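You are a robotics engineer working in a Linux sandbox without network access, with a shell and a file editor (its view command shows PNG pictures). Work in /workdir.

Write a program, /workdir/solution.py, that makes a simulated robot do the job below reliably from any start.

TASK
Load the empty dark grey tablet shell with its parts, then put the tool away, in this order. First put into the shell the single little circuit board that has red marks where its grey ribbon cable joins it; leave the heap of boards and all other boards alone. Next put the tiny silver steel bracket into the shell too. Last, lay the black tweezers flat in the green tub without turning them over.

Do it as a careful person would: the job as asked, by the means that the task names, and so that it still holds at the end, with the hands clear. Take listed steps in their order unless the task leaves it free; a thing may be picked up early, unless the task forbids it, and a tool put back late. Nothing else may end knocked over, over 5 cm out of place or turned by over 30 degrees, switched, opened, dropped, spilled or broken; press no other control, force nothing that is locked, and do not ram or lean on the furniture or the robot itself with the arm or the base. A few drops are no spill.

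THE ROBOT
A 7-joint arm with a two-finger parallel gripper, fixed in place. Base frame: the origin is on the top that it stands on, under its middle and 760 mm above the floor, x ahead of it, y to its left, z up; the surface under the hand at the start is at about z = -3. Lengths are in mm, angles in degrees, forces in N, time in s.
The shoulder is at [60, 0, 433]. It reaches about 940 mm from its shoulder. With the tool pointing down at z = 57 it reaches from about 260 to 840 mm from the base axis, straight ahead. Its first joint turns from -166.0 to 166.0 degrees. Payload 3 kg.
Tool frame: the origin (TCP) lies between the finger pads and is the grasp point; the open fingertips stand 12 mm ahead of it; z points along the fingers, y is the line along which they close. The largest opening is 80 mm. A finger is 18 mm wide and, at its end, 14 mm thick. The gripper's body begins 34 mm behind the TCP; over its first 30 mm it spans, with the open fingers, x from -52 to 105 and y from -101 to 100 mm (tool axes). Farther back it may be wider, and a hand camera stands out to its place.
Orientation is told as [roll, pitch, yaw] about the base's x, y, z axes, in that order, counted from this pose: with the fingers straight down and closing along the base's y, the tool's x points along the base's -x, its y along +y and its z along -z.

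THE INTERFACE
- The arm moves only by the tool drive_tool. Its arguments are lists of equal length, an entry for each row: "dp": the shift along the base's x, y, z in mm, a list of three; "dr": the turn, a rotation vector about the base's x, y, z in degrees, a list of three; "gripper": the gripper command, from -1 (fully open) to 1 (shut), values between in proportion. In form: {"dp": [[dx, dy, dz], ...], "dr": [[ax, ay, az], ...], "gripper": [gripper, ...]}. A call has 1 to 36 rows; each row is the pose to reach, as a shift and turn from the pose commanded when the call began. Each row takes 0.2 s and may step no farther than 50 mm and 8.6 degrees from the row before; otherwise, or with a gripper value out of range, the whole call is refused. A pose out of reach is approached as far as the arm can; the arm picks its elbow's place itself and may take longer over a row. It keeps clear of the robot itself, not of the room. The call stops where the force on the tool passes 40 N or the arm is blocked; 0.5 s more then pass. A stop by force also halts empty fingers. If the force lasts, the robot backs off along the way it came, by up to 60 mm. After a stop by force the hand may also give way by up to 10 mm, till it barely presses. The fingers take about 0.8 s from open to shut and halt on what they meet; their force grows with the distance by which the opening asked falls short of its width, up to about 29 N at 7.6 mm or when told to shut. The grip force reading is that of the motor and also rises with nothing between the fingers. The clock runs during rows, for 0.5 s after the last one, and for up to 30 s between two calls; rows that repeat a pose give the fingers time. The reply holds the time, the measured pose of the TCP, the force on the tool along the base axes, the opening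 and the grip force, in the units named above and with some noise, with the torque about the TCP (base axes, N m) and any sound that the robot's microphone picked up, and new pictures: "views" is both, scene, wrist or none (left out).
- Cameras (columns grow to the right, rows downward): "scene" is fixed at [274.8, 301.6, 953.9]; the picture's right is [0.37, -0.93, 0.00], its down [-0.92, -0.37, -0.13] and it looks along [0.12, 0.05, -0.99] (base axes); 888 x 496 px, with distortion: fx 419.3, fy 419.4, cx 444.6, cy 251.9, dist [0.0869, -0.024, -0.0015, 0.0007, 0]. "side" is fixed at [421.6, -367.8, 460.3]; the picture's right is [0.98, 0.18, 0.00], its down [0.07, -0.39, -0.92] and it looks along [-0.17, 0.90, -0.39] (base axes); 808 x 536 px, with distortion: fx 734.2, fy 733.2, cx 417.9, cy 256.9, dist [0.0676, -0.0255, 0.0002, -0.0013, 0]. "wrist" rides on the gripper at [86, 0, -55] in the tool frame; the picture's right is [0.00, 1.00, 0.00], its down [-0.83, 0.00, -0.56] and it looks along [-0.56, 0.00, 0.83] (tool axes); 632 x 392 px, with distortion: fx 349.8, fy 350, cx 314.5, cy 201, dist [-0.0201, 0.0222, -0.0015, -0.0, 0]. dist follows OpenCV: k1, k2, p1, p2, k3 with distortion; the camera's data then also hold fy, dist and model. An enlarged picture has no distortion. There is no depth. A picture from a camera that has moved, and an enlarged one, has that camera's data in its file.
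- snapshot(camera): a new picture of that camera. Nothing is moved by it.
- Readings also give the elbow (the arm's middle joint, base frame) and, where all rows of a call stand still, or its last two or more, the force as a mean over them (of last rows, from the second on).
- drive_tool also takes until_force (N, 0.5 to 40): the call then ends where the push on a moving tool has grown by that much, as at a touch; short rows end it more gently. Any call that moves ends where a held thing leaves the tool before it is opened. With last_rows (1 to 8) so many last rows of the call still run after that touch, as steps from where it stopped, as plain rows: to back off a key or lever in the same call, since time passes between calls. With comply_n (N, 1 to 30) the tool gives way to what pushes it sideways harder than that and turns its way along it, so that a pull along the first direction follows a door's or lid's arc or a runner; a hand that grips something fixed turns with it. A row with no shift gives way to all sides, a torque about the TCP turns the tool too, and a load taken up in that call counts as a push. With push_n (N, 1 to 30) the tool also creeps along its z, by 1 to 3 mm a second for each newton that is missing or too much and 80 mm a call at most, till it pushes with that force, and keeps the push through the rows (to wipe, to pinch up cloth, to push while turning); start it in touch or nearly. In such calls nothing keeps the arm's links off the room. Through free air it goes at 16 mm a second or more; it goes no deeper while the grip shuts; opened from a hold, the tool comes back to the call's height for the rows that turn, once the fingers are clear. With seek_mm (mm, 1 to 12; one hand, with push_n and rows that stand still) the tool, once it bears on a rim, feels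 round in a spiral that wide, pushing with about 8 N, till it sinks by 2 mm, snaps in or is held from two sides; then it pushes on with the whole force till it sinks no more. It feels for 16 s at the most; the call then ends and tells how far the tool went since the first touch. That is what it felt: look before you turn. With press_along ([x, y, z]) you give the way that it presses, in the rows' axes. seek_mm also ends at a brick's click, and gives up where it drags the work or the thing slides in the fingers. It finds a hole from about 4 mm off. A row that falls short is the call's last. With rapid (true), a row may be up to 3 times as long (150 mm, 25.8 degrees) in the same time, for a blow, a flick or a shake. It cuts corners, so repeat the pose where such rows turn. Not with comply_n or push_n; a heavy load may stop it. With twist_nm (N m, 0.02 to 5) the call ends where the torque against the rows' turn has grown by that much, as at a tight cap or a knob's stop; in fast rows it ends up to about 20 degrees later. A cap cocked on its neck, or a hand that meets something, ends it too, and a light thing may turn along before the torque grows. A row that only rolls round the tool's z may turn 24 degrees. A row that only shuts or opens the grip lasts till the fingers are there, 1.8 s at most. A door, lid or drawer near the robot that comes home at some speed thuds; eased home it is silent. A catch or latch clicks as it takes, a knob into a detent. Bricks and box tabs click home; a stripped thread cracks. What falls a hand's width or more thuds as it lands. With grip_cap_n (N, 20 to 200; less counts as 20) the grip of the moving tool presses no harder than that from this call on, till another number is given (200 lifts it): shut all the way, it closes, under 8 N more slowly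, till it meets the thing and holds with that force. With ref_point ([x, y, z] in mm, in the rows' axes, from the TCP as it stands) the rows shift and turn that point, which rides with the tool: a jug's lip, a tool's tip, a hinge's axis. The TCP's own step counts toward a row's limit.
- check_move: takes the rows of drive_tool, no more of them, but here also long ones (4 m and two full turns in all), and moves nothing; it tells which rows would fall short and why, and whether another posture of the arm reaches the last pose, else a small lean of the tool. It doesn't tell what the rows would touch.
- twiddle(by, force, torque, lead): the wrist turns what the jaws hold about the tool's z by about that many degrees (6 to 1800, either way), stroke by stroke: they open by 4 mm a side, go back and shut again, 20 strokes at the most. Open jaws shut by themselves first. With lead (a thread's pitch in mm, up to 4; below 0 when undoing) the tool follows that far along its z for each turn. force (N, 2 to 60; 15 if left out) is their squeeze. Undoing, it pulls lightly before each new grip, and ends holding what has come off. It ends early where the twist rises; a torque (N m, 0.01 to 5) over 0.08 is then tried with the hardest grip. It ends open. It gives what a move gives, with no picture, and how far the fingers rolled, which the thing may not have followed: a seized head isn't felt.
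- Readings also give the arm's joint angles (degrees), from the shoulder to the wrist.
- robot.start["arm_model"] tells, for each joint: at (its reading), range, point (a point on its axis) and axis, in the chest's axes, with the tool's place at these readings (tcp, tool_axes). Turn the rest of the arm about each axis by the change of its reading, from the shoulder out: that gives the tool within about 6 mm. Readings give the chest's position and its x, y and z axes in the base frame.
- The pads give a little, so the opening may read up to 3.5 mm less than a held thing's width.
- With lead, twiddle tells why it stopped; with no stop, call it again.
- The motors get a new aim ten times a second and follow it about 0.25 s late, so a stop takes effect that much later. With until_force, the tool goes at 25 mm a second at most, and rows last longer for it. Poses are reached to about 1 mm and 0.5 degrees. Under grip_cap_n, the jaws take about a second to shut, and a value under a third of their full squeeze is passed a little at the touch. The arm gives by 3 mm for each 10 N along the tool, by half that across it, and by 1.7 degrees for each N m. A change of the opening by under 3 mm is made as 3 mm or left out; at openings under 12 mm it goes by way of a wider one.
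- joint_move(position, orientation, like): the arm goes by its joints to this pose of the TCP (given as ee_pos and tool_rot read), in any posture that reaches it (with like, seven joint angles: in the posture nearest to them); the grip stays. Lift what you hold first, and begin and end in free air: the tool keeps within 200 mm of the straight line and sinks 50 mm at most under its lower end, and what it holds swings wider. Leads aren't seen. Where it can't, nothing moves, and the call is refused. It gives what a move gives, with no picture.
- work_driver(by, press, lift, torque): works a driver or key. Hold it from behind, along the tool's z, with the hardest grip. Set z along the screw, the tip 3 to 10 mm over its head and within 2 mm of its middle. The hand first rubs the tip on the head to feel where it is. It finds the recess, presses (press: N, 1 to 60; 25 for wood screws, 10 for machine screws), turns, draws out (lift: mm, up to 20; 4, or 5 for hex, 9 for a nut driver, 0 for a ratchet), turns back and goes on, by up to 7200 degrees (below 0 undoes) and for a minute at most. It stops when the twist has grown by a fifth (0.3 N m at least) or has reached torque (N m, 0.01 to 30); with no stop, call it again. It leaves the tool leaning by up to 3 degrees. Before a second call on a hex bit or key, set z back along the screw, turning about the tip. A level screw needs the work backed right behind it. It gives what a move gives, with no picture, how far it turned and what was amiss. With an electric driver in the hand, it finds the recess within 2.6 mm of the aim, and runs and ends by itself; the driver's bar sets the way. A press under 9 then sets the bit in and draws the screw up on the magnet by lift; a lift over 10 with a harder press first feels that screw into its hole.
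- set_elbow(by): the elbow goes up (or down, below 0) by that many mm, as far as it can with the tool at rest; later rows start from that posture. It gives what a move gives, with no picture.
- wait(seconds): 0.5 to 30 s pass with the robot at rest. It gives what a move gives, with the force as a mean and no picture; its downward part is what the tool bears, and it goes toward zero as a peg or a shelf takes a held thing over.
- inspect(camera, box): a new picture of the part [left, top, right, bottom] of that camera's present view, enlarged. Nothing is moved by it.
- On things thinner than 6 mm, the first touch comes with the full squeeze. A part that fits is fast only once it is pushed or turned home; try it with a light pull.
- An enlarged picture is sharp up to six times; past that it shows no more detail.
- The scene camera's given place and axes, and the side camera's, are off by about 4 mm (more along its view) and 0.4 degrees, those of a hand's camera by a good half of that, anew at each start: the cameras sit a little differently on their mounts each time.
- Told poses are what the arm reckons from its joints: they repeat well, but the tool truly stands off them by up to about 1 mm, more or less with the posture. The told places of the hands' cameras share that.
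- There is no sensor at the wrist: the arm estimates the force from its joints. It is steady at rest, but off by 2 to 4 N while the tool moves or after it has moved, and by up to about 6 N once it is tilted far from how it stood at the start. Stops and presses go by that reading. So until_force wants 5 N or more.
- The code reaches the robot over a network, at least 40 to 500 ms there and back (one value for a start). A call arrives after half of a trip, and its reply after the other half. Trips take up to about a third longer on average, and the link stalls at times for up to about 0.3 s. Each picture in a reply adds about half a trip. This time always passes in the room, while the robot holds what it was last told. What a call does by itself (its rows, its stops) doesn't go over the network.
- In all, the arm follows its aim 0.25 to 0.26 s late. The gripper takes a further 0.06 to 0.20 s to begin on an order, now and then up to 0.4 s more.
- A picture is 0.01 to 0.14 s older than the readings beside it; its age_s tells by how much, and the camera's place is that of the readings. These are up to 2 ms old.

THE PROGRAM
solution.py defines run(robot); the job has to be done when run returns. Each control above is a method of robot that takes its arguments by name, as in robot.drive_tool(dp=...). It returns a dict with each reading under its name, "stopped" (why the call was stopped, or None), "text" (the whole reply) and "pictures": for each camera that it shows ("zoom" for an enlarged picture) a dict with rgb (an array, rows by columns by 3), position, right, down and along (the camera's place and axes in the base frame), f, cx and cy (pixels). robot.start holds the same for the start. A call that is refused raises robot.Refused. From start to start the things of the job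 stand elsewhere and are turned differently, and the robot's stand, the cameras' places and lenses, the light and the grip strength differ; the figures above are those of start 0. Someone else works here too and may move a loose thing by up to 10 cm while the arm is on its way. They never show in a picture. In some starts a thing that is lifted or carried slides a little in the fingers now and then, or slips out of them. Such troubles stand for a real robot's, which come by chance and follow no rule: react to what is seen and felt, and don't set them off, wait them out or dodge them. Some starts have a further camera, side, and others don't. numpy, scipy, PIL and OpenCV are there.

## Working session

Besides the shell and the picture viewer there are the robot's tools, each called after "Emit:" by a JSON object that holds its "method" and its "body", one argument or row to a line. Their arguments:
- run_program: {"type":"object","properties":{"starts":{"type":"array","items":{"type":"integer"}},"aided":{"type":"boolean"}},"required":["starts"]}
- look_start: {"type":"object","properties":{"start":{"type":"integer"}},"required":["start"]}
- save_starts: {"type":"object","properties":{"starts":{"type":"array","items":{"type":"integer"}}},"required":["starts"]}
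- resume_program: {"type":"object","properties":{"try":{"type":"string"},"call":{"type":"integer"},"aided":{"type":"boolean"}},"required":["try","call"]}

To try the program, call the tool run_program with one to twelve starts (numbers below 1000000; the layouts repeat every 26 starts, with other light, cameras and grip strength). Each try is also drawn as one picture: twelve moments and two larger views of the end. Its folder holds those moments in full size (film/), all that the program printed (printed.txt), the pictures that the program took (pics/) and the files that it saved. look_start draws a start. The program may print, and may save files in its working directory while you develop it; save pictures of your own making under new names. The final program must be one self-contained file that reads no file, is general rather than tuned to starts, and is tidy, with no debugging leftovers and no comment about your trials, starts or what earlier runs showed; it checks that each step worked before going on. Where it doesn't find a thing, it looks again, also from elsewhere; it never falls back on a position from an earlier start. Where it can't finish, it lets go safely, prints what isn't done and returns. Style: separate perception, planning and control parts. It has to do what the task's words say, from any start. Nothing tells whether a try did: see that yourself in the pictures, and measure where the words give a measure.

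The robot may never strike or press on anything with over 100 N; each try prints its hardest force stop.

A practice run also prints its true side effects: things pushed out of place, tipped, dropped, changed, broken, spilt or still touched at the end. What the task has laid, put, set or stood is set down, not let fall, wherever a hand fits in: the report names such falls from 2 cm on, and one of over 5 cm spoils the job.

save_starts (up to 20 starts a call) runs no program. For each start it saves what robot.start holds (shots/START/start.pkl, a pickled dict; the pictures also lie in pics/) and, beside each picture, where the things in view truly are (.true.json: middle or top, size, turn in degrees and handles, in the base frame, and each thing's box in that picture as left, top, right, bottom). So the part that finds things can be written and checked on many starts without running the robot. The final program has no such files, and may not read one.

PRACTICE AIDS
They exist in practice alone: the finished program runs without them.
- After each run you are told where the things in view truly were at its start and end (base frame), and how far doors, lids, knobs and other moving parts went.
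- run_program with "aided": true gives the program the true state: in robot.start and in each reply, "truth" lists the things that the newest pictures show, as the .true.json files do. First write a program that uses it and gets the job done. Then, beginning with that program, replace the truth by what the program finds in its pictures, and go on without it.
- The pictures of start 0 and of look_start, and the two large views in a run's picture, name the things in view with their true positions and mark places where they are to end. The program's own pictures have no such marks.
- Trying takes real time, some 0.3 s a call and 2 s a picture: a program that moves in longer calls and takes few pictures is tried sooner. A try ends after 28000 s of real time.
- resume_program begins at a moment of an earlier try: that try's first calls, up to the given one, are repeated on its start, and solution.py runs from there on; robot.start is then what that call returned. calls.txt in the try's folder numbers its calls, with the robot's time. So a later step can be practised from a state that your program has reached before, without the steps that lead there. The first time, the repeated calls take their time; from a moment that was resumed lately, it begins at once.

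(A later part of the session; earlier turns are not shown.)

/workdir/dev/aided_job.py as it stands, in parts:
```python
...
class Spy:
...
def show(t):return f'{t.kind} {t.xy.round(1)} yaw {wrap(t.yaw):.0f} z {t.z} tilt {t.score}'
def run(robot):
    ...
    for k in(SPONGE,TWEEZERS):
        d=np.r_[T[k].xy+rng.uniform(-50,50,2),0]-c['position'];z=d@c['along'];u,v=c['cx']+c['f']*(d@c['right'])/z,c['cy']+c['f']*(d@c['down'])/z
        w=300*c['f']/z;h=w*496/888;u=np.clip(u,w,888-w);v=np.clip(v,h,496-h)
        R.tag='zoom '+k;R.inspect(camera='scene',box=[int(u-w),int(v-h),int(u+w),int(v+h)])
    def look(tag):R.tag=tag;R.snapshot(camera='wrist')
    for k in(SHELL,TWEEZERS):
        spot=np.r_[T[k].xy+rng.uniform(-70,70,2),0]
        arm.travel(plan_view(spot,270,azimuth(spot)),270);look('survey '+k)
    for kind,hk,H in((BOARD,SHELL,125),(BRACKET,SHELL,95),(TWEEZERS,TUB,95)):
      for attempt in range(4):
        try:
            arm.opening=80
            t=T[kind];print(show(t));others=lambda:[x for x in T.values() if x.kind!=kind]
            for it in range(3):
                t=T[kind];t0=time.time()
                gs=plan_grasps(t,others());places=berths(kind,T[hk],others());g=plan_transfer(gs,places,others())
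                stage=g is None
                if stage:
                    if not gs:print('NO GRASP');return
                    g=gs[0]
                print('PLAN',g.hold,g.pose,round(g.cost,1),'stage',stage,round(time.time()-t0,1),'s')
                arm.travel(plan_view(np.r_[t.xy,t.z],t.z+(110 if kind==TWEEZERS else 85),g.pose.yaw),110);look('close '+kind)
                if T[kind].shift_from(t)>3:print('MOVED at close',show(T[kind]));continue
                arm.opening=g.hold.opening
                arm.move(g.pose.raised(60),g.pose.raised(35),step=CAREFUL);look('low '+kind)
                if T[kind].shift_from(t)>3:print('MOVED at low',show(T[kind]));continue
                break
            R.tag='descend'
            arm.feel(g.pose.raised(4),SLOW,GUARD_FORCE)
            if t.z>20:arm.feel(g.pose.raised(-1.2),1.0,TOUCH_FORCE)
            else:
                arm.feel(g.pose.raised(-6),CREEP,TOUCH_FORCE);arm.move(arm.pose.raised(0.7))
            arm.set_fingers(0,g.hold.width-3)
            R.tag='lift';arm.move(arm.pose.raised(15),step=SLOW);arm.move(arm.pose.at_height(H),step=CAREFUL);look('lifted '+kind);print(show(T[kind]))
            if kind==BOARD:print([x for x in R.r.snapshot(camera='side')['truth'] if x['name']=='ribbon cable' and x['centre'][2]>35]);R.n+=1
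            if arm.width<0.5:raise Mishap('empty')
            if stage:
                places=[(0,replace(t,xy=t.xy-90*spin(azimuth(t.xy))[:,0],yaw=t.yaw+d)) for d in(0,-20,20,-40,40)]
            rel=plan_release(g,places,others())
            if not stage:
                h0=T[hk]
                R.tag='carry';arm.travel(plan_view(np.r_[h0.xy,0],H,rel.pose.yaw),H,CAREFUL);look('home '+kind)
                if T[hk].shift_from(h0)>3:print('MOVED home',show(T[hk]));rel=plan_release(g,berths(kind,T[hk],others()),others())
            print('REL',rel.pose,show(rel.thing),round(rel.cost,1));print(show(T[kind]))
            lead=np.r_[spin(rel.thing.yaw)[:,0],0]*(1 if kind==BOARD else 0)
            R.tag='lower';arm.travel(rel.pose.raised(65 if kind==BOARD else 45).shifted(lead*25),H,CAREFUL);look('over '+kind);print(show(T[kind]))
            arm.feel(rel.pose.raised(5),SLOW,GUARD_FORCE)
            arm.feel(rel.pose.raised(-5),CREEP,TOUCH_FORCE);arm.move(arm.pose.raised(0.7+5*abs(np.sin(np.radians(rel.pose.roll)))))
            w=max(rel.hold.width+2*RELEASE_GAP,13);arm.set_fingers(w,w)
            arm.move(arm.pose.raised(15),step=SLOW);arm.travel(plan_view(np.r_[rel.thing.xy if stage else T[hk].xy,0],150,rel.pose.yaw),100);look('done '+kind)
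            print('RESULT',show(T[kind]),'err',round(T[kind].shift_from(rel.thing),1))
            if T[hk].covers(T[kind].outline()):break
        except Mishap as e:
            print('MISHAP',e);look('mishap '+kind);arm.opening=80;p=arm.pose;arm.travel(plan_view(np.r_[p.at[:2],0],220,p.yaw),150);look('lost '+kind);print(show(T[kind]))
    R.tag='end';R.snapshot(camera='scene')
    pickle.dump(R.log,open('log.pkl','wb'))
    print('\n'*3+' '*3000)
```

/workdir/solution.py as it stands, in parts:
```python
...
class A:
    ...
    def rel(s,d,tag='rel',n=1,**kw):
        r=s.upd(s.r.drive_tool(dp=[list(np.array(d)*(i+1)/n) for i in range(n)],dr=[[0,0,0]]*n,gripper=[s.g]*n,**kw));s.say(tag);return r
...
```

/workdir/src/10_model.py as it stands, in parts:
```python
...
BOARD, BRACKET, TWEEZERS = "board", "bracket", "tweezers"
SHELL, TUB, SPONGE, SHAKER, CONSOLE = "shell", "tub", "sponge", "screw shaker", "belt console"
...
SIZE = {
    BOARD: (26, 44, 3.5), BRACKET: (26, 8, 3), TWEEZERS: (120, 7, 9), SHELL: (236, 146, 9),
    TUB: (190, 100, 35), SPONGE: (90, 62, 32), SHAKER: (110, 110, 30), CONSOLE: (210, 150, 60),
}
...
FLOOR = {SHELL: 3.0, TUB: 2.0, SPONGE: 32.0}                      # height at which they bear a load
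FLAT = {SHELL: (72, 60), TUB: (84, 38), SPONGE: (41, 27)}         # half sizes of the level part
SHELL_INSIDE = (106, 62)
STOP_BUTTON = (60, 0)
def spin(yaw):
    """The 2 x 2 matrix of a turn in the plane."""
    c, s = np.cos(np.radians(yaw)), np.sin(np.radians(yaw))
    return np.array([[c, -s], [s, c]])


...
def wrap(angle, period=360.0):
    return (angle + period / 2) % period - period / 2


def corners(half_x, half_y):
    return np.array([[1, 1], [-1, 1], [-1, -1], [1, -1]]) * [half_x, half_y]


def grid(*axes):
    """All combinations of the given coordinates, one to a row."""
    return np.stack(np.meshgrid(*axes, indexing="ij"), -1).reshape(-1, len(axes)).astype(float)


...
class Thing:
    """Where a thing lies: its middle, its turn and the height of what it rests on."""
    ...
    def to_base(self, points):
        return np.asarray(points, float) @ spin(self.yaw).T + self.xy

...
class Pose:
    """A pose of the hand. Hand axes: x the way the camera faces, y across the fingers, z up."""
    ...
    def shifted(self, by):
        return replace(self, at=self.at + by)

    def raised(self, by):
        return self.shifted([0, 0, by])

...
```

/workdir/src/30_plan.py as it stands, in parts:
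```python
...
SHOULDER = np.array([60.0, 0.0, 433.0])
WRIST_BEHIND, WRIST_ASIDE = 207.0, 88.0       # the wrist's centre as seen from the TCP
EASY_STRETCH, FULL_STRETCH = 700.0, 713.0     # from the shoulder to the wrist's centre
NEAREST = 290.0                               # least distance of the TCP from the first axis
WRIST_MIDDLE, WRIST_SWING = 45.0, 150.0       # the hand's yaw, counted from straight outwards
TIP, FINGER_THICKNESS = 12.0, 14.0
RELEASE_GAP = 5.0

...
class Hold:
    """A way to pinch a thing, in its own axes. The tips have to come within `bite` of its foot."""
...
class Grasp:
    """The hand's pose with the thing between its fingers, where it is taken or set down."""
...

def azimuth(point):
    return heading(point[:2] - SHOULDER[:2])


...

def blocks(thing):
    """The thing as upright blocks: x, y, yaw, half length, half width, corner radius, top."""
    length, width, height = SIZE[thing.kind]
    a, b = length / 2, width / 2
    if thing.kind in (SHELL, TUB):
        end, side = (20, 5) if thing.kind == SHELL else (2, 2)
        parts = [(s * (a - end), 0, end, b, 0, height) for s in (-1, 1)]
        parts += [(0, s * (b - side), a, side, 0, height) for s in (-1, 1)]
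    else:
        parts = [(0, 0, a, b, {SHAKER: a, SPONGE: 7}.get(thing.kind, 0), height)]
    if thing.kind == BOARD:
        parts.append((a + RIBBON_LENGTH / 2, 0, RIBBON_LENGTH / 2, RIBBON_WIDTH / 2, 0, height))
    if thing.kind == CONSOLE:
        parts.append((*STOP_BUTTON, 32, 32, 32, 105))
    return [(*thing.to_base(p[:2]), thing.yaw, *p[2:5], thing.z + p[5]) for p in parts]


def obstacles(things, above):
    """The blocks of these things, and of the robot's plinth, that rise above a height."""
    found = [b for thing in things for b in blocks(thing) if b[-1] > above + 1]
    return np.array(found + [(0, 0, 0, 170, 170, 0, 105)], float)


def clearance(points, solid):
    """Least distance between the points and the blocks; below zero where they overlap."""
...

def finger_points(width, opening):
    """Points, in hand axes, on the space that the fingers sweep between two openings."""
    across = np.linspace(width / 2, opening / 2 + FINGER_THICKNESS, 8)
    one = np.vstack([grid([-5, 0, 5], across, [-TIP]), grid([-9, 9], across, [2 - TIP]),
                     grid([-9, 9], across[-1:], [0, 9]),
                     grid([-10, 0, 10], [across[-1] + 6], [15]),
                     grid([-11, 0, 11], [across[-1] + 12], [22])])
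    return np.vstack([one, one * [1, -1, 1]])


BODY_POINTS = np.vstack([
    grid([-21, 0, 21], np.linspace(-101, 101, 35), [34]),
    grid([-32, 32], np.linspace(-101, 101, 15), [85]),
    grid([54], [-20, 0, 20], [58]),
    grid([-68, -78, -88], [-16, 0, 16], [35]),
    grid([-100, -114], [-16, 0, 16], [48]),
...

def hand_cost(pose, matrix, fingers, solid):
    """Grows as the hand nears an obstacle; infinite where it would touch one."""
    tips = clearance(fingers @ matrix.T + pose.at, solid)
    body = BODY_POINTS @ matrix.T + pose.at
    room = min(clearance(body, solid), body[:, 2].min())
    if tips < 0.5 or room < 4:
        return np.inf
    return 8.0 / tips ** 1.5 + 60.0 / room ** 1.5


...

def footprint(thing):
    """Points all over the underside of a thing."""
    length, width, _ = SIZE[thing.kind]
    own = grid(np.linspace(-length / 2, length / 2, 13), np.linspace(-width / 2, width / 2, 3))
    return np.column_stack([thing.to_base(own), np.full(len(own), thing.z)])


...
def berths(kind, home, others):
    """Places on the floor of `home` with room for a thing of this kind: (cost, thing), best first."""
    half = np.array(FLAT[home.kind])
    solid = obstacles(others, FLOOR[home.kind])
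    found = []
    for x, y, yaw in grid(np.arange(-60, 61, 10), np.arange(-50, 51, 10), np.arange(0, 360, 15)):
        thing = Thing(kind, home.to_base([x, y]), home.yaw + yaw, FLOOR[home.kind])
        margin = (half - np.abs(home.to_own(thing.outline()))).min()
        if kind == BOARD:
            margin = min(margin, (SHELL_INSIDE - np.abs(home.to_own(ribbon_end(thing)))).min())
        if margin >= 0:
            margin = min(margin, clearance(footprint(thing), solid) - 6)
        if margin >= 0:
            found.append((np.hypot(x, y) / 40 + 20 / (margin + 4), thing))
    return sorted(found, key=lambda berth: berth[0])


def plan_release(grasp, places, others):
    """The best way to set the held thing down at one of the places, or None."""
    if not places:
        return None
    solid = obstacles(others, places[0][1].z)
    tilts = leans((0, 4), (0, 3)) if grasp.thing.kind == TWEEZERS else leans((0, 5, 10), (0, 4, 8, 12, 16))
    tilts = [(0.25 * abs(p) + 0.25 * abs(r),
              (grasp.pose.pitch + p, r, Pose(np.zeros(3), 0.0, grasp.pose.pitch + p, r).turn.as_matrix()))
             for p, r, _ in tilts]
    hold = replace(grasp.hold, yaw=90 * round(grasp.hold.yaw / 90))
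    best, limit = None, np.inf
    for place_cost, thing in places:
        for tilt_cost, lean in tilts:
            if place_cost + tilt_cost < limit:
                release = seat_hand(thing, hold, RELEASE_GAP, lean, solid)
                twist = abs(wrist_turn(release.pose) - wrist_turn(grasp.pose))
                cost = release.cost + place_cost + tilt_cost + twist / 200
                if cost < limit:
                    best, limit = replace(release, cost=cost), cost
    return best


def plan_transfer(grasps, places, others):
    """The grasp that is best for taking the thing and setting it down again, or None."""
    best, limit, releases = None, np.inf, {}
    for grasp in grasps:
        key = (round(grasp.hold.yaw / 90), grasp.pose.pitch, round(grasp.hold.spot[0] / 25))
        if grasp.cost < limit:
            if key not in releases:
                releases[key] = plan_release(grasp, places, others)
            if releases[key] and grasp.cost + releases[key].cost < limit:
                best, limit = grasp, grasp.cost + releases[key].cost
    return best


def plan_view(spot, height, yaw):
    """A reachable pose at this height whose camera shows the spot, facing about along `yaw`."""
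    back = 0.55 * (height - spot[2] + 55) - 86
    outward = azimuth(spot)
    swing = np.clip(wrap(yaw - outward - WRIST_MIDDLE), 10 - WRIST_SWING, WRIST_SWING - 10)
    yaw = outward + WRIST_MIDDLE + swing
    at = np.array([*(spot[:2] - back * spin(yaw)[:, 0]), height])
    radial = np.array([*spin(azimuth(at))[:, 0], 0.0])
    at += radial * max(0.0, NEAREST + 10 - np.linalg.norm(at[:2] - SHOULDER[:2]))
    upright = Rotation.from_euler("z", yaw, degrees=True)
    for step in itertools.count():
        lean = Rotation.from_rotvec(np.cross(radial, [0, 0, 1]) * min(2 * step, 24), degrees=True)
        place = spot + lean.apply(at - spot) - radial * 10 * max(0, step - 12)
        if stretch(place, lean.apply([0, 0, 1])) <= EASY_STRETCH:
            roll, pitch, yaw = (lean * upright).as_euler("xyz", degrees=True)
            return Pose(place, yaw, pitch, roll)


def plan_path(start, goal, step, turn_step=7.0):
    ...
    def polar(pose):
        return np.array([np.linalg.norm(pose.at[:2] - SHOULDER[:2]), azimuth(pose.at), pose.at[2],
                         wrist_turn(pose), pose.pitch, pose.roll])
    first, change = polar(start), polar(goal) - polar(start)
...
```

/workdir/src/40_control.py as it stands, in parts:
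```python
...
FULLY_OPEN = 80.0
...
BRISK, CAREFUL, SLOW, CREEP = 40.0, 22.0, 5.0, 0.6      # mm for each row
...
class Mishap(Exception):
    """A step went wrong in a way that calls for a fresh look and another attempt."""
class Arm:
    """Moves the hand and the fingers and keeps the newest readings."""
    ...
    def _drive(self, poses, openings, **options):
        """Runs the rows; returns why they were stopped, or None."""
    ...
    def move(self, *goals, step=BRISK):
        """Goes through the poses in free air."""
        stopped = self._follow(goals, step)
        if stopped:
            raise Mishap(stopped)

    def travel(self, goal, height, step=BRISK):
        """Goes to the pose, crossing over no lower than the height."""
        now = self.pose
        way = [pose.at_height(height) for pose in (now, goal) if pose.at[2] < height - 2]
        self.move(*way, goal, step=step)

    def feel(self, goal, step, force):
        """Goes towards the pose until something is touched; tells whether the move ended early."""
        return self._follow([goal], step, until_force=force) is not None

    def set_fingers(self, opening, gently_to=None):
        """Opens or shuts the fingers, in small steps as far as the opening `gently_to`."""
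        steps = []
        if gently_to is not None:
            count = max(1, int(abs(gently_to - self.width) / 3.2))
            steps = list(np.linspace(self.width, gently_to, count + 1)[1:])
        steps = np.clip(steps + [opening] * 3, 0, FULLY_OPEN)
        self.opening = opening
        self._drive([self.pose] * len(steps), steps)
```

```bash
cd /workdir; cat > dev/edit1.py <<'E'
s=open('src/30_plan.py').read()
def sub(a,b,new):
    global s
    i=s.index(a);j=s.index(b,i);s=s[:i]+new+s[j:]
sub('def azimuth','def blocks','''def azimuth(at):
    return np.degrees(np.arctan2(at[..., 1] - SHOULDER[1], at[..., 0] - SHOULDER[0]))


def wrist_turn(at, yaw):
    """The hand's yaw relative to the arm, counted from the middle of the last joint's range."""
    return wrap(yaw - azimuth(at) - WRIST_MIDDLE)


def stretch(at, up):
    """Distance from the shoulder to the wrist's centre for a hand whose own z points along `up`."""
    arm = at + WRIST_BEHIND * up - SHOULDER
    along = np.sum(arm * up, axis=-1)
    return np.hypot(along, np.sqrt(np.sum(arm * arm, axis=-1) - along ** 2) - WRIST_ASIDE)


def reach_cost(at, yaw, up):
    """For many poses at once: zero for a comfortable one, infinite for one the arm can't take."""
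    length, swing = stretch(at, up), np.abs(wrist_turn(at, yaw))
    too_near = np.linalg.norm(at[:, :2] - SHOULDER[:2], axis=1) < NEAREST
    cost = 0.25 * np.maximum(0, length - EASY_STRETCH) + 0.02 * np.maximum(0, swing - 100)
    return np.where((length > FULL_STRETCH) | (swing > WRIST_SWING) | too_near, np.inf, cost)


''')
sub('def finger_points','BODY_POINTS =','''def finger_points(width, opening):
    """Points, in hand axes, on the space that the fingers sweep between two openings."""
    across = np.linspace(width / 2, opening / 2 + FINGER_THICKNESS, 8)
    one = np.vstack([grid(np.linspace(-FINGER_HALF, FINGER_HALF, 5), across, [-TIP]),
                     grid([-FINGER_HALF, FINGER_HALF], across[-1:], [0, 9]),
                     grid([-10, 0, 10], [across[-1] + 6], [15]),
                     grid([-11, 0, 11], [across[-1] + 12], [22])])
    return np.vstack([one, one * [1, -1, 1]])


''')
s=s.replace("TIP, FINGER_THICKNESS = 12.0, 14.0\nRELEASE_GAP = 5.0","TIP, FINGER_HALF, FINGER_THICKNESS = 12.0, 9.0, 14.0\nRELEASE_GAP = 5.0\nMOST_FALL = {BOARD: 14.0, BRACKET: 8.0, TWEEZERS: 5.0}")
sub('def hand_cost','def footprint','''def hand_cost(pose, fingers, solid):
    """Grows as the hand nears an obstacle; infinite where it would touch one."""
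    turn = pose.turn
    tips = clearance(turn.apply(fingers) + pose.at, solid)
    body = turn.apply(BODY_POINTS) + pose.at
    room = min(clearance(body, solid), body[:, 2].min())
    if tips < 0.5 or room < 4:
        return np.inf
    return 8.0 / tips ** 1.5 + 60.0 / room ** 1.5


def holds(thing):
    """The ways to pinch a thing, each with a cost that tells how far it is from the ideal."""
    bite = 3.3 if thing.z == FLOOR[SPONGE] else 0.5
    if thing.kind == BOARD:
        ways = [Hold((x, 0), 0, 44, gap, bite, (x - 2) ** 2 / 40 + extra)
                for x in (2, 5, 8, 11, -2, -5, -8, -11) for gap, extra in ((6, 0), (4, 0.5), (2.5, 2))]
        ways += [Hold((0, y), 90, 26, gap, bite, 3 + 0.4 * (abs(y) - 15) + extra)
                 for y in (-17, -15.5, 15.5, 17) for gap, extra in ((5, 0), (2.5, 2))]
    elif thing.kind == BRACKET:
        # Only by its ends: across its width the angled section would roll over between the pads.
        ways = [Hold((0, y), 90, 26, gap, bite, y * y / 10 + extra)
                for y in (0, -2, 2, -4, 4) for gap, extra in ((5, 0), (2.5, 2))]
    else:
        ways = [Hold((x, 0), skew, 4, gap + abs(skew) / 5, 5.0,
                     (x + 5) ** 2 / 400 + extra + abs(skew) / 3)
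                for x in (-5, -15, 5, -25, 15, -35, 25, -45, 35, -52)
                for gap, extra in ((8, 0), (4.5, 1.5)) for skew in (0, -12, 12, -24, 24)]
    return [replace(way, yaw=way.yaw + flip) for way in ways for flip in (0, 180)]


def hand_turns(yaw, pitch, roll):
    """Rotation matrices of the hand for arrays of angles."""
    angles = np.column_stack(np.broadcast_arrays(roll, pitch, yaw))
    return Rotation.from_euler("xyz", angles, degrees=True).as_matrix()


def pinch_point(pitch):
    """Where on the pads, in hand axes, a thing is taken: towards their lower edge if they lean."""
    return np.column_stack(np.broadcast_arrays(np.clip(pitch / 3, -4, 4), 0.0, -TIP))


def grasp_options(thing, others):
    """Yields workable grasps of the thing, each with a floor under its own and all later costs."""
    solid = obstacles(others, thing.z)
    pitch, roll = grid(np.arange(-40, 41, 4), np.arange(-12, 13, 4)).T
    options = []
    for hold in holds(thing):
        yaw = thing.yaw + hold.yaw
        turns = hand_turns(yaw, pitch, roll)
        at = np.append(thing.to_base(hold.spot), 0) - np.einsum("nij,nj->ni", turns, pinch_point(pitch))
        at[:, 2] = thing.z - (turns[:, 2] @ finger_points(hold.width, hold.opening).T).min(axis=1)
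        cost = hold.cost + 0.12 * np.abs(pitch) + 0.5 * np.abs(roll) + reach_cost(at, yaw, turns[:, :, 2])
        level = (hold.width + hold.gap + FINGER_THICKNESS) * np.abs(turns[:, 2, 1]) <= hold.bite
        options += [Grasp(thing, hold, Pose(at[i], yaw, pitch[i], roll[i]), cost[i])
                    for i in np.flatnonzero(level & np.isfinite(cost))]
    for grasp in sorted(options, key=lambda option: option.cost):
        crowding = hand_cost(grasp.pose, finger_points(grasp.hold.width, grasp.hold.opening), solid)
        if np.isfinite(crowding):
            yield grasp.cost, replace(grasp, cost=grasp.cost + crowding)


''')
sub('def plan_release','def plan_view','''def plan_release(grasp, places, others):
    """The best way to set the held thing down at one of the places, or None."""
    if not places:
        return None
    kind, hold, floor = grasp.thing.kind, grasp.hold, places[0][1].z
    squared = 90 * round(hold.yaw / 90)                     # the pads square up what they pinch
    underside = (corners(SIZE[kind][0] / 2, SIZE[kind][1] / 2) - hold.spot) @ spin(squared)
    held = np.column_stack([underside, np.zeros(4)]) @ hand_turns(0, grasp.pose.pitch, 0)[0]
    held += pinch_point(grasp.pose.pitch)
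    fingers = finger_points(hold.width, hold.width + 2 * RELEASE_GAP)

    index, tilt, roll = grid(range(len(places)), np.arange(-20, 21, 4), np.arange(-20, 21, 4)).T
    index, pitch = index.astype(int), grasp.pose.pitch + tilt
    yaw = np.array([thing.yaw for _, thing in places])[index] + squared
    turns = hand_turns(yaw, pitch, roll)
    middle = turns @ held.mean(axis=0)
    lowest = (turns[:, 2] @ np.vstack([held, fingers]).T).min(axis=1)
    fall = middle[:, 2] - lowest
    at = np.column_stack([np.array([thing.xy for _, thing in places])[index] - middle[:, :2], floor - lowest])
    twist = np.abs(wrist_turn(at, yaw) - wrist_turn(grasp.pose.at, grasp.pose.yaw))
    costs = (np.array([cost for cost, _ in places])[index] + reach_cost(at, yaw, turns[:, :, 2])
             + 0.6 * fall + 0.1 * np.hypot(tilt, roll) + twist / 200)
    costs[fall > MOST_FALL[kind]] = np.inf

    solid = obstacles(others, floor)
    best, limit = None, np.inf
    for i in np.argsort(costs)[:400]:
        if costs[i] >= limit:
            break
        pose = Pose(at[i], yaw[i], pitch[i], roll[i])
        cost = costs[i] + hand_cost(pose, fingers, solid)
        if cost < limit:
            best, limit = Grasp(places[index[i]][1], hold, pose, cost), cost
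    return best


def plan_transfer(thing, places, others):
    """The grasp that is best for taking the thing and setting it down at one of the places, or None."""
    best, limit, releases = None, np.inf, {}
    for least, grasp in grasp_options(thing, others) if places else ():
        if least + places[0][0] >= limit or len(releases) > 80:
            break
        key = (round(grasp.hold.yaw / 90), grasp.pose.pitch, *np.round(np.array(grasp.hold.spot) / 10))
        if key not in releases:
            releases[key] = plan_release(grasp, places, others)
        if releases[key] and grasp.cost + releases[key].cost < limit:
            best, limit = grasp, grasp.cost + releases[key].cost
    return best


''')
s=s.replace("wrist_turn(pose), pose.pitch","wrist_turn(pose.at, pose.yaw), pose.pitch")
s=s.replace("grid(np.arange(-60, 61, 10), np.arange(-50, 51, 10), np.arange(0, 360, 15))","grid(np.arange(-56, 57, 8), np.arange(-48, 49, 8), np.arange(0, 360, 30 if kind == BRACKET else 12))")
s=s.replace("""    return sorted(found, key=lambda berth: berth[0])""","""    found.sort(key=lambda berth: berth[0])
    return found[:150] + found[150::1 + len(found) // 300]""")
open('src/30_plan.py','w').write(s)
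s=open('src/10_model.py').read().replace("122, 8","132, 8").replace("SHELL_INSIDE = (106, 62)","SHELL_INSIDE = (108, 62)");open('src/10_model.py','w').write(s)
s=open('src/40_control.py').read()
s=s[:s.index('    def set_fingers')]+'''    def work_fingers(self, gently_to, then, contact):
        """Moves the fingers in small steps to one opening, then on to another.

        A hand that leans sideways rises or sinks with them, until they meet the thing at the opening
        `contact`, so that its lower finger stays at one height."""
        count = max(1, int(abs(gently_to - self.width) / 3.2))
        steps = np.clip([*np.linspace(self.width, gently_to, count + 1)[1:], then, then, then], 0, FULLY_OPEN)
        rise = (np.maximum(steps, contact) - max(self.width, contact)) / 2
        rise *= abs(np.sin(np.radians(self.pose.roll)))
        self.opening = then
        self._drive([self.pose.raised(by) for by in rise], steps)


'''
open('src/40_control.py','w').write(s)
s=open('dev/aided_job.py').read()
sub("                gs=plan_grasps","                print('PLAN'","""                places=berths(kind,T[hk],others());g=plan_transfer(t,places,others());stage=False
                if g is None:raise Mishap('NO GRASP')
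""")
s=s.replace("arm.set_fingers(0,g.hold.width-3)","arm.work_fingers(g.hold.width-3,0,g.hold.width)").replace("arm.set_fingers(w,w)","arm.work_fingers(w,w,g.hold.width)")
s=s.replace("0.7+5*abs(np.sin(np.radians(rel.pose.roll)))","1.0").replace("arm.pose.raised(0.7))\n","arm.pose.raised(0.5))\n")
s=s.replace("s.n=0;","s.n=0;s.w=80;s.src=None;").replace("(BOARD,SHELL,125)","(BOARD,SHELL,115)")
sub("            if kind==BOARD:print([x","            if arm.width<0.5","")
s=s.replace("            t=T[kind];print(show(t));","            if T[kind].z>50:break\n            t=T[kind];print(show(t));")
open('dev/aided_job.py','w').write(s)
E
python3 dev/edit1.py; cat src/10_model.py src/30_plan.py src/40_control.py dev/aided_job.py > solution.py
cat > dev/plan_all.py <<'E'
import sys,json,time;sys.path.insert(0,'.')
from solution import *
NAMES={'returned board':(BOARD,0),'steel bracket':(BRACKET,0),'tweezers':(TWEEZERS,180),'tablet shell':(SHELL,90),'green pass tub inside':(TUB,90),'screw shaker':(SHAKER,0)}
def layout(s):
    T={}
    for f in('scene','wrist','side'):
      for t in json.load(open(f'shots/{s}/pics/000_{f}.true.json'))['things']:
        if t['name'] in NAMES:
            k,o=NAMES[t['name']];T[k]=Thing(k,np.array(t.get('centre',t.get('top'))[:2]),t['yaw']+o,32. if k in(BOARD,BRACKET) else 0.)
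    b=T[BOARD];T[SPONGE]=Thing(SPONGE,b.to_base([0,-20]),b.yaw+90);T[CONSOLE]=Thing(CONSOLE,b.to_base([505,-276]),b.yaw+180);T.setdefault(SHAKER,Thing(SHAKER,b.to_base([365,-10]),0))
    return T
if __name__=='__main__':
  for s in range(26):
    T=layout(s);o=f'{s:2d} ';t0=time.time()
    for k,h in((BOARD,SHELL),(BRACKET,SHELL),(TWEEZERS,TUB)):
        ot=[x for x in T.values() if x.kind!=k];pl=berths(k,T[h],ot);g=plan_transfer(T[k],pl,ot)
        if not g:o+='| NONE ';continue
        r=plan_release(g,pl,ot);T[k]=r.thing
        o+=f'| {g.hold.spot} {g.hold.yaw%180} g{g.hold.gap:.0f} {g.pose.pitch:.0f},{g.pose.roll:.0f} c{g.cost:.0f} > {r.pose.pitch:.0f},{r.pose.roll:.0f} c{r.cost:.0f} '
    print(o,round(time.time()-t0,1))
E
python3 dev/plan_all.py
```

```text
 0 | (2, 0) 0 g6 0,0 c1 > 0,0 c3 | (0, 0) 90 g5 0,0 c0 > 0,0 c2 | (-5, 0) 0 g8 0,0 c1 > 0,0 c2  9.0
 1 | (0, -15.5) 90 g5 16,-4 c8 > 28,0 c11 | (0, 0) 90 g5 -20,0 c3 > -28,0 c14 | (-5, 0) 0 g8 0,0 c2 > 0,0 c2  12.7
 2 | (0, 15.5) 90 g5 0,0 c4 > 0,0 c3 | (0, 0) 90 g5 0,0 c0 > 0,0 c2 | (5, 0) 0 g8 0,0 c2 > 0,0 c2  7.5
 3 | NONE | (0, 0) 90 g5 24,0 c4 > 24,0 c2 | NONE  4.2
 4 | (2, 0) 0 g6 0,0 c0 > 0,0 c3 | (0, 0) 90 g5 0,0 c0 > 0,0 c2 | (5, 0) 0 g8 0,0 c1 > 0,0 c2  5.9
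 5 | (8, 0) 0 g6 0,0 c2 > 0,0 c3 | (0, 0) 90 g5 0,0 c0 > 0,0 c2 | (-15, 0) 0 g8 0,0 c2 > 0,0 c3  9.5
 6 | (2, 0) 0 g6 0,0 c0 > 0,0 c3 | (0, 0) 90 g5 0,0 c0 > 0,0 c2 | (-5, 0) 0 g8 0,0 c1 > 0,0 c3  8.3
 7 | (8, 0) 0 g6 0,0 c2 > 0,0 c4 | (0, 0) 90 g5 0,0 c0 > 0,0 c2 | (5, 0) 0 g8 0,0 c1 > 0,0 c3  12.5
 8 | (-5, 0) 0 g6 0,0 c2 > 0,0 c3 | (0, 0) 90 g5 0,0 c0 > 0,0 c2 | (-35, 0) 0 g8 12,0 c5 > 12,0 c4  13.8
 9 | (2, 0) 0 g6 0,0 c1 > 0,0 c3 | (0, 0) 90 g5 0,0 c0 > 0,0 c2 | (25, 0) 0 g8 0,-8 c11 > 0,0 c2  6.9
10 | (-2, 0) 0 g4 0,0 c2 > 0,0 c4 | (0, 0) 90 g5 0,0 c0 > 0,0 c2 | (-5, 0) 0 g8 0,0 c0 > 0,0 c2  8.7
11 | (0, 15.5) 90 g5 0,0 c3 > 0,0 c4 | (0, 0) 90 g5 0,0 c0 > 0,0 c3 | (-5, 0) 0 g8 0,0 c2 > 0,0 c3  9.6
12 | (0, 15.5) 90 g5 -4,0 c4 > -4,0 c5 | (0, 0) 90 g5 4,0 c1 > 8,0 c5 | (-5, 0) 0 g8 0,0 c1 > 0,0 c3  20.0
13 | (2, 0) 0 g6 0,0 c1 > 0,0 c3 | (0, 0) 90 g5 0,0 c0 > 0,0 c2 | (-5, 0) 0 g8 0,0 c2 > 0,0 c2  8.3
14 | (2, 0) 0 g6 0,0 c1 > 0,0 c3 | (0, 0) 90 g5 0,0 c0 > 0,0 c2 | (-5, 0) 0 g8 0,0 c1 > 0,0 c2  9.6
15 | (2, 0) 0 g6 0,0 c0 > 0,0 c3 | (0, 0) 90 g5 0,0 c0 > 0,0 c2 | (25, 0) 0 g8 16,0 c5 > 16,0 c5  12.1
16 | (2, 0) 0 g6 0,0 c1 > 0,0 c3 | (0, 0) 90 g5 0,0 c0 > 0,0 c2 | (-5, 0) 0 g8 0,0 c2 > 0,0 c2  7.8
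17 | (2, 0) 0 g6 0,0 c0 > 0,0 c3 | (0, 0) 90 g5 0,0 c0 > 0,0 c2 | (-5, 0) 0 g8 0,0 c0 > 0,0 c3  7.2
18 | (0, 15.5) 90 g5 0,0 c3 > 0,0 c3 | (0, 0) 90 g5 0,0 c0 > 0,0 c2 | (-5, 0) 0 g8 0,0 c0 > 0,0 c2  10.5
19 | (0, 15.5) 90 g5 0,0 c3 > 0,0 c3 | (0, 0) 90 g5 0,0 c0 > 0,0 c2 | (-5, 0) 0 g8 0,0 c1 > 0,0 c3  16.8
20 | (2, 0) 0 g6 0,0 c1 > 0,0 c3 | (0, 0) 90 g5 0,0 c0 > 0,0 c2 | (-35, 0) 168 g7 -24,-12 c21 > -20,0 c6  4.9
21 | (5, 0) 0 g6 0,0 c1 > 0,0 c3 | (0, 0) 90 g5 0,0 c0 > 0,0 c2 | (-15, 0) 0 g8 0,0 c1 > 0,0 c2  6.8
22 | (8, 0) 0 g6 0,0 c2 > 0,0 c3 | (0, 0) 90 g5 0,0 c0 > 0,0 c2 | (-35, 0) 0 g8 0,0 c4 > 0,0 c2  11.9
23 | (2, 0) 0 g6 -8,0 c2 > -12,0 c6 | (0, 0) 90 g5 12,0 c2 > 12,0 c4 | (25, 0) 0 g8 0,0 c4 > 0,0 c2  15.1
24 | (2, 0) 0 g6 0,0 c1 > 0,0 c3 | (0, 0) 90 g5 0,0 c0 > 0,0 c2 | NONE  2.6
25 | (8, 0) 0 g6 4,0 c3 > -16,-8 c11 | (0, 0) 90 g5 4,-4 c3 > 20,0 c7 | (5, 0) 0 g8 0,0 c2 > 0,0 c3  17.9
```

```bash
cd /workdir; cat > dev/t1.py <<'E'
import pickle,sys;sys.path.insert(0,'dev')
from plan_all import *
for s in range(26):
    st=pickle.load(open(f'shots/{s}/start.pkl','rb'));m=st['arm_model'];T=layout(s)
    P=np.array(m['point'])
    print(s,st['chest position'],st['chest axes'][0],m['point'][1],round(np.linalg.norm(P[3]-P[1]),1),round(np.linalg.norm(P[4]-P[3]),1),round(np.linalg.norm(m['tcp']-P[4]),1),{k[:3]:round(np.linalg.norm(T[k].xy-[60,0])) for k in(BOARD,SHELL,TWEEZERS,TUB)},'tw vs radial',round(wrap(T[TWEEZERS].yaw-azimuth(T[TWEEZERS].xy))))
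E
python3 dev/t1.py
```

```text
0 [0.0, 0.0, 433.0] [1.0, 0.0, 0.0] [60.0, 0.0, 0.0] 326.6 392.8 224.9 {'boa': 699, 'she': 482, 'twe': 526, 'tub': 458} tw vs radial -60
1 [-0.1, 0.0, 433.1] [1.0, -0.0002, 0.0] [60.0, 0.0, 0.0] 326.6 392.7 224.9 {'boa': 784, 'she': 856, 'twe': 488, 'tub': 636} tw vs radial 58
2 [-0.0, -0.1, 433.1] [1.0, -0.0004, 0.0] [60.0, 0.0, 0.0] 326.6 392.7 224.9 {'boa': 750, 'she': 537, 'twe': 722, 'tub': 622} tw vs radial 69
3 [-0.1, -0.0, 432.9] [1.0, 0.0004, 0.0] [60.0, 0.0, 0.0] 326.6 392.8 224.9 {'boa': 869, 'she': 688, 'twe': 847, 'tub': 872} tw vs radial -134
4 [0.1, 0.0, 433.0] [1.0, 0.0, 0.0] [60.0, 0.0, 0.0] 326.7 392.8 224.9 {'boa': 640, 'she': 420, 'twe': 673, 'tub': 410} tw vs radial 49
5 [0.1, -0.1, 433.0] [1.0, 0.0, 0.0] [60.0, 0.0, 0.0] 326.6 392.7 225.0 {'boa': 640, 'she': 415, 'twe': 490, 'tub': 410} tw vs radial 87
6 [0.0, 0.1, 432.9] [1.0, 0.0, 0.0] [60.0, 0.0, 0.0] 326.6 392.8 224.9 {'boa': 666, 'she': 453, 'twe': 637, 'tub': 412} tw vs radial -83
7 [0.2, 0.1, 433.0] [1.0, -0.0004, 0.0] [60.0, 0.0, 0.0] 326.7 392.8 225.0 {'boa': 728, 'she': 499, 'twe': 663, 'tub': 568} tw vs radial -69
8 [-0.1, 0.1, 433.0] [1.0, -0.0004, 0.0] [60.0, 0.0, 0.0] 326.6 392.7 225.0 {'boa': 728, 'she': 499, 'twe': 808, 'tub': 568} tw vs radial -43
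9 [-0.1, 0.1, 433.0] [1.0, 0.0, 0.0] [60.0, 0.0, 0.0] 326.7 392.8 224.9 {'boa': 750, 'she': 542, 'twe': 804, 'tub': 622} tw vs radial -128
10 [-0.2, 0.0, 433.2] [1.0, 0.0, 0.0] [60.0, 0.0, 0.0] 326.6 392.8 224.9 {'boa': 699, 'she': 474, 'twe': 685, 'tub': 458} tw vs radial -136
11 [-0.0, 0.1, 433.1] [1.0, -0.0002, 0.0] [60.0, 0.0, 0.0] 326.6 392.7 225.0 {'boa': 734, 'she': 780, 'twe': 387, 'tub': 587} tw vs radial -22
12 [0.0, 0.0, 433.0] [1.0, -0.0002, 0.0] [60.0, 0.0, 0.0] 326.6 392.7 224.9 {'boa': 734, 'she': 808, 'twe': 417, 'tub': 587} tw vs radial 4
13 [0.1, -0.1, 433.1] [1.0, -0.0004, 0.0] [60.0, 0.0, 0.0] 326.6 392.8 224.9 {'boa': 728, 'she': 430, 'twe': 655, 'tub': 568} tw vs radial -132
14 [0.1, -0.2, 433.1] [1.0, 0.0, 0.0] [60.0, 0.0, 0.0] 326.6 392.8 224.8 {'boa': 699, 'she': 492, 'twe': 668, 'tub': 458} tw vs radial -166
15 [0.1, 0.1, 433.0] [1.0, 0.0, 0.0] [60.0, 0.0, 0.0] 326.6 392.8 224.9 {'boa': 750, 'she': 532, 'twe': 806, 'tub': 622} tw vs radial 143
16 [0.1, -0.0, 433.1] [1.0, 0.0, 0.0] [60.0, 0.0, 0.0] 326.6 392.8 225.0 {'boa': 682, 'she': 402, 'twe': 641, 'tub': 466} tw vs radial -115
17 [-0.1, 0.0, 433.2] [1.0, 0.0, 0.0] [60.0, 0.0, 0.0] 326.6 392.8 225.0 {'boa': 666, 'she': 430, 'twe': 652, 'tub': 412} tw vs radial 86
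18 [0.1, 0.0, 432.8] [1.0, 0.0, 0.0] [60.0, 0.0, 0.0] 326.6 392.8 224.9 {'boa': 699, 'she': 496, 'twe': 719, 'tub': 458} tw vs radial 122
19 [0.2, 0.0, 432.9] [1.0, 0.0004, 0.0] [60.0, 0.0, 0.0] 326.6 392.7 225.0 {'boa': 661, 'she': 374, 'twe': 733, 'tub': 459} tw vs radial -94
20 [-0.1, 0.0, 433.0] [1.0, 0.0, 0.0] [60.0, 0.0, 0.0] 326.6 392.8 225.0 {'boa': 715, 'she': 423, 'twe': 840, 'tub': 600} tw vs radial 67
21 [0.1, -0.2, 432.8] [1.0, 0.0, 0.0] [60.0, 0.0, 0.0] 326.6 392.7 224.9 {'boa': 699, 'she': 493, 'twe': 644, 'tub': 458} tw vs radial -162
22 [0.0, -0.1, 432.8] [1.0, 0.0, 0.0] [60.0, 0.0, 0.0] 326.6 392.7 224.9 {'boa': 750, 'she': 537, 'twe': 776, 'tub': 622} tw vs radial -9
23 [0.1, 0.2, 433.0] [1.0, 0.0, 0.0] [60.0, 0.0, 0.0] 326.6 392.7 225.0 {'boa': 734, 'she': 810, 'twe': 676, 'tub': 587} tw vs radial 91
24 [-0.1, 0.1, 433.0] [1.0, 0.0, 0.0] [60.0, 0.0, 0.0] 326.6 392.7 224.9 {'boa': 750, 'she': 543, 'twe': 843, 'tub': 622} tw vs radial -109
25 [-0.2, -0.1, 433.0] [1.0, -0.0002, 0.0] [60.0, 0.0, 0.0] 326.6 392.7 224.9 {'boa': 784, 'she': 832, 'twe': 708, 'tub': 636} tw vs radial 171
```

```bash
cd /workdir; sed -n '1,/^def show/p' dev/aided_job.py > dev/spy.py; cat src/10_model.py src/30_plan.py src/40_control.py dev/spy.py - > solution.py <<'E'
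def run(robot):
    R=Spy(robot);arm=Arm(R);T=R.T
    def tip_pose(spot,z,lim=708):
        yaw=azimuth(spot)+180
        for p in range(0,60):
            M=hand_turns(yaw,p,0)[0];at=np.r_[spot,z]-M@[9,0,-12]
            if stretch(at,M[:,2])<lim:return Pose(at,yaw,p,0)
    arm.opening=0
    arm.move(Pose(np.array([480,-450,200.]),135,20,0))
    for r in range(810,850,4):
        P=Pose(np.r_[[60,0]+r*spin(-45)[:,0],40],135,20,0);now=arm.pose
        print('CHK',round(stretch(P.at,P.turn.apply([0,0,1])),1),R.check_move(dp=[(P.at-now.at).tolist()],dr=[[0,0,0]],gripper=[1])['text'][:110])
    def tr():
        R.snapshot(camera='wrist');R.snapshot(camera='side');print('TR',[(n,R.raw[n].get('centre',R.raw[n].get('top')),R.raw[n].get('yaw')) for n in('sponge','returned board','steel bracket','green pass tub inside','tweezers') if n in R.raw])
    for spot,z in(([622,-619],32),([395,-765],2)):
        spot=np.array(spot,float);P=tip_pose(spot,z+(0 if z>20 else 22));print('P',P)
        arm.travel(P.raised(40),110);tr()
        if z>20:
            arm.feel(P.raised(4),SLOW,9);arm.feel(P.raised(-8),CREEP,5.5)
        else:arm.feel(P,SLOW,9)
        d=np.r_[-38*spin(azimuth(spot))[:,0],0]
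        arm.move(arm.pose.raised(-1));arm.move(arm.pose.shifted(d),step=3);tr()
        arm.move(arm.pose.raised(60));tr()
    print(' '*3000)
E
```

```text
(no output)
```

Emit:
{"method": "run_program", "body": {
  "starts": [3],
  "aided": true
}}

```text
start 3: the program ran to its end; ended at 34 s after 34 calls; force stops 0; side effects: returned board was let fall 2 cm into its place; picture: runs/007_start3/film.png
truly, at the start (base frame, mm): returned board middle [670.0, -619.0, 34.0], turned -90.0 degrees; tablet shell middle [440.0, -573.0, 5.0], turned 97.0 degrees; steel bracket middle [624.0, -597.0, 34.0], turned -148.0 degrees; tweezers middle [530.0, -705.0, 4.0], turned -10.0 degrees; green pass tub inside top [450.0, -780.0, 2.0], turned 90.0 degrees; foam sheet middle [379.0, -567.0, 0.0], its own corners [[532.0, -664.0, 1.0], [511.0, -477.0, 1.0], [226.0, -471.0, -2.0], [247.0, -658.0, -2.0]], 100% lying open; belt tray middle [183.0, -332.0, 4.0], turned 90.0 degrees; charging board middle [373.0, -313.0, 3.0], turned 22.0 degrees; charging board middle [401.0, -336.0, 3.0], turned 36.0 degrees; charging board middle [427.0, -344.0, 13.0], turned 38.0 degrees; charging board middle [397.0, -314.0, 10.0], turned 26.0 degrees; charging board middle [431.0, -367.0, 1.0], turned 52.0 degrees; charging board middle [436.0, -325.0, 15.0], turned 30.0 degrees; face-down charging board middle [394.0, -297.0, 5.0], turned 19.0 degrees; charging board middle [416.0, -316.0, 5.0], turned 32.0 degrees; charging board middle [443.0, -346.0, 5.0], turned 42.0 degrees
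truly, at the end (base frame, mm): returned board middle [629.0, -572.0, 8.0], turned -69.0 degrees; tablet shell middle [440.0, -573.0, 5.0], turned 97.0 degrees; steel bracket middle [602.0, -570.0, 2.0], turned -146.0 degrees; tweezers middle [530.0, -705.0, 4.0], turned -10.0 degrees; green pass tub inside top [443.0, -772.0, 2.0], turned 84.0 degrees; green pass tub middle [443.0, -772.0, 18.0], turned 84.0 degrees; tweezer leg middle [528.0, -707.0, 4.0], turned to -0.0 degrees (shut 0.0, open 3.0); foam sheet middle [379.0, -567.0, 0.0], its own corners [[532.0, -664.0, 1.0], [511.0, -477.0, 1.0], [226.0, -471.0, -2.0], [247.0, -658.0, -2.0]], 100% lying open; ribbon cable middle [663.0, -664.0, 63.0], turned to 9.7 degrees (shut 0.0, open 120.0); ribbon cable middle [643.0, -609.0, 32.0], turned to -0.7 degrees (shut 0.0, open 120.0); sponge middle [648.0, -627.0, 16.0]; strap snap middle [548.0, -468.0, 11.0], turned -46.0 degrees; wrist strap middle [522.0, -441.0, 11.0], its own corners [[546.0, -463.0, 1.0], [543.0, -466.0, 1.0], [543.0, -466.0, 22.0], [546.0, -463.0, 22.0]], 17% lying open; emergency stop middle [419.0, -1065.0, 86.0], slid to 0.0 (shut 0.0, open 6.0); charging board middle [431.0, -367.0, 1.0], turned 52.0 degrees; screw shaker middle [660.0, -985.0, 15.0], turned 110.0 degrees
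truly, parts that move: ribbon cable turns from 0 (shut) to 120 (open) degrees: 4.4 at the start, 4.4 to 4.4 on the way, 4.4 at the end; ribbon cable turns from 0 (shut) to 120 (open) degrees: 8.2 at the start, 8.2 to 8.6 on the way, 8.6 at the end; tweezer leg turns from 0 (shut) to 3 (open) degrees: -0 at the start, -0 to -0 on the way, -0 at the end; ribbon cable turns from 0 (shut) to 120 (open) degrees: 8.9 at the start, 8.9 to 8.9 on the way, 8.9 at the end; ribbon cable turns from 0 (shut) to 120 (open) degrees: 4.4 at the start, 4.4 to 4.4 on the way, 4.4 at the end; ribbon cable turns from 0 (shut) to 120 (open) degrees: -2.5 at the start, -2.5 to -2.5 on the way, -2.5 at the end; ribbon cable turns from 0 (shut) to 120 (open) degrees: 9.5 at the start, 9.5 to 9.5 on the way, 9.5 at the end; ribbon cable turns from 0 (shut) to 120 (open) degrees: -2.8 at the start, -2.8 to -2.8 on the way, -2.8 at the end
```

```bash
cd /workdir; D=$(ls -d runs/* | tail -1); tr -s ' ' < $D/printed.txt | cut -c1-250
```

```text
0 start 0.0 [228.2, -506.1, 322.6] [0.0, 0.0, 0.0] Fz 0.0 w 80.0 0.1 q4,7 128.8 -71.7 
1 start 5.6 [479.8, -449.8, 199.8] [0.1, 20.0, 135.1] Fz 0.1 w 0.0 16.1 q4,7 124.2 -155.3 
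CHK 695.2 every row is in reach
CHK 698.9 every row is in reach
CHK 702.7 every row is in reach
CHK 706.5 every row is in reach
CHK 710.3 every row is in reach
CHK 714.1 every row is in reach
CHK 717.9 every row is in reach
CHK 721.7 every row is in reach
CHK 725.5 would fall short: row 1 (row 1: the arm is stretched; short by 7.0 mm and 0.0 degrees; no clear posture reache
CHK 729.3 would fall short: row 1 (row 1: the arm is stretched; short by 11.0 mm and 0.0 degrees; no clear posture reach
P Pose(at=array([ 623.55470258, -620.71238594, 46.82061518]), yaw=np.float64(132.2368102408829), pitch=28, roll=0)
12 start 9.1 [623.1, -621.0, 87.1] [-0.2, 28.0, 132.1] Fz -0.2 w 0.0 16.4 q4,7 55.6 -164.6 
TR [('sponge', [650.0, -620.0, 16.0], None), ('returned board', [670.0, -619.0, 34.0], -90.0), ('steel bracket', [624.0, -597.0, 34.0], -148.0), ('green pass tub inside', [450.0, -780.0, 2.0], 90.0), ('tweezers', [530.0, -705.0, 4.0], -10.0)]
15 start 11.9 [623.8, -620.6, 50.9] [-0.2, 28.0, 132.1] Fz 1.2 w 0.0 16.6 q4,7 47.5 -166.4 
16 start 16.7 [624.1, -621.3, 40.7] [0.3, 28.1, 132.3] Fz 4.3 w 0.0 16.6 q4,7 43.6 -167.1 
17 start 17.5 [623.7, -621.2, 40.0] [0.3, 28.2, 132.3] Fz 4.6 w 0.0 17.1 q4,7 43.7 -167.0 
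18 start 20.7 [598.8, -593.4, 39.7] [0.3, 28.3, 132.3] Fz 4.5 w 0.0 16.8 q4,7 65.2 -158.4 
TR [('sponge', [633.0, -604.0, 35.0], None), ('returned board', [635.0, -581.0, 44.0], -94.0), ('steel bracket', [602.0, -570.0, 2.0], -146.0), ('green pass tub inside', [450.0, -780.0, 2.0], 90.0), ('tweezers', [530.0, -705.0, 4.0], -10.0)]
21 start 21.9 [597.9, -592.8, 97.1] [0.4, 28.0, 132.4] Fz -0.7 w 0.0 16.6 q4,7 73.7 -157.6 
TR [('sponge', [648.0, -627.0, 16.0], None), ('returned board', [629.0, -572.0, 8.0], -69.0), ('steel bracket', [602.0, -570.0, 2.0], -146.0), ('green pass tub inside', [450.0, -780.0, 2.0], 90.0), ('tweezers', [530.0, -705.0, 4.0], -10.0)]
P Pose(at=array([ 395.82387156, -766.88137834, 38.85872307]), yaw=np.float64(113.6490197523464), pitch=29, roll=0)
24 start 25.1 [396.0, -766.6, 79.8] [0.0, 29.1, 113.8] Fz 0.8 w 0.0 16.7 q4,7 56.0 -165.2 
TR [('sponge', [648.0, -627.0, 16.0], None), ('returned board', [629.0, -572.0, 8.0], -69.0), ('steel bracket', [602.0, -570.0, 2.0], -146.0), ('green pass tub inside', [450.0, -780.0, 2.0], 90.0), ('tweezers', [530.0, -705.0, 4.0], -10.0)]
27 start 28.1 [396.5, -767.3, 38.9] [0.0, 29.1, 113.8] Fz 0.5 w 0.0 16.5 q4,7 45.6 -167.5 
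28 start 28.9 [396.7, -767.2, 37.7] [0.0, 29.1, 113.8] Fz -0.1 w 0.0 16.4 q4,7 45.3 -167.6 
29 start 32.1 [381.0, -732.6, 38.3] [0.0, 29.1, 113.7] Fz 2.6 w 0.0 17.0 q4,7 66.4 -159.7 
TR [('sponge', [648.0, -627.0, 16.0], None), ('returned board', [629.0, -572.0, 8.0], -69.0), ('steel bracket', [602.0, -570.0, 2.0], -146.0), ('green pass tub inside', [445.0, -774.0, 7.0], 86.0), ('tweezers', [530.0, -705.0, 4.0], -10.0)]
32 start 33.5 [380.5, -732.2, 97.9] [0.1, 29.1, 113.8] Fz 0.9 w 0.0 16.9 q4,7 75.0 -158.9 
TR [('sponge', [648.0, -627.0, 16.0], None), ('returned board', [629.0, -572.0, 8.0], -69.0), ('steel bracket', [602.0, -570.0, 2.0], -146.0), ('green pass tub inside', [443.0, -772.0, 2.0], 84.0), ('tweezers', [530.0, -705.0, 4.0], -10.0)]
 
```

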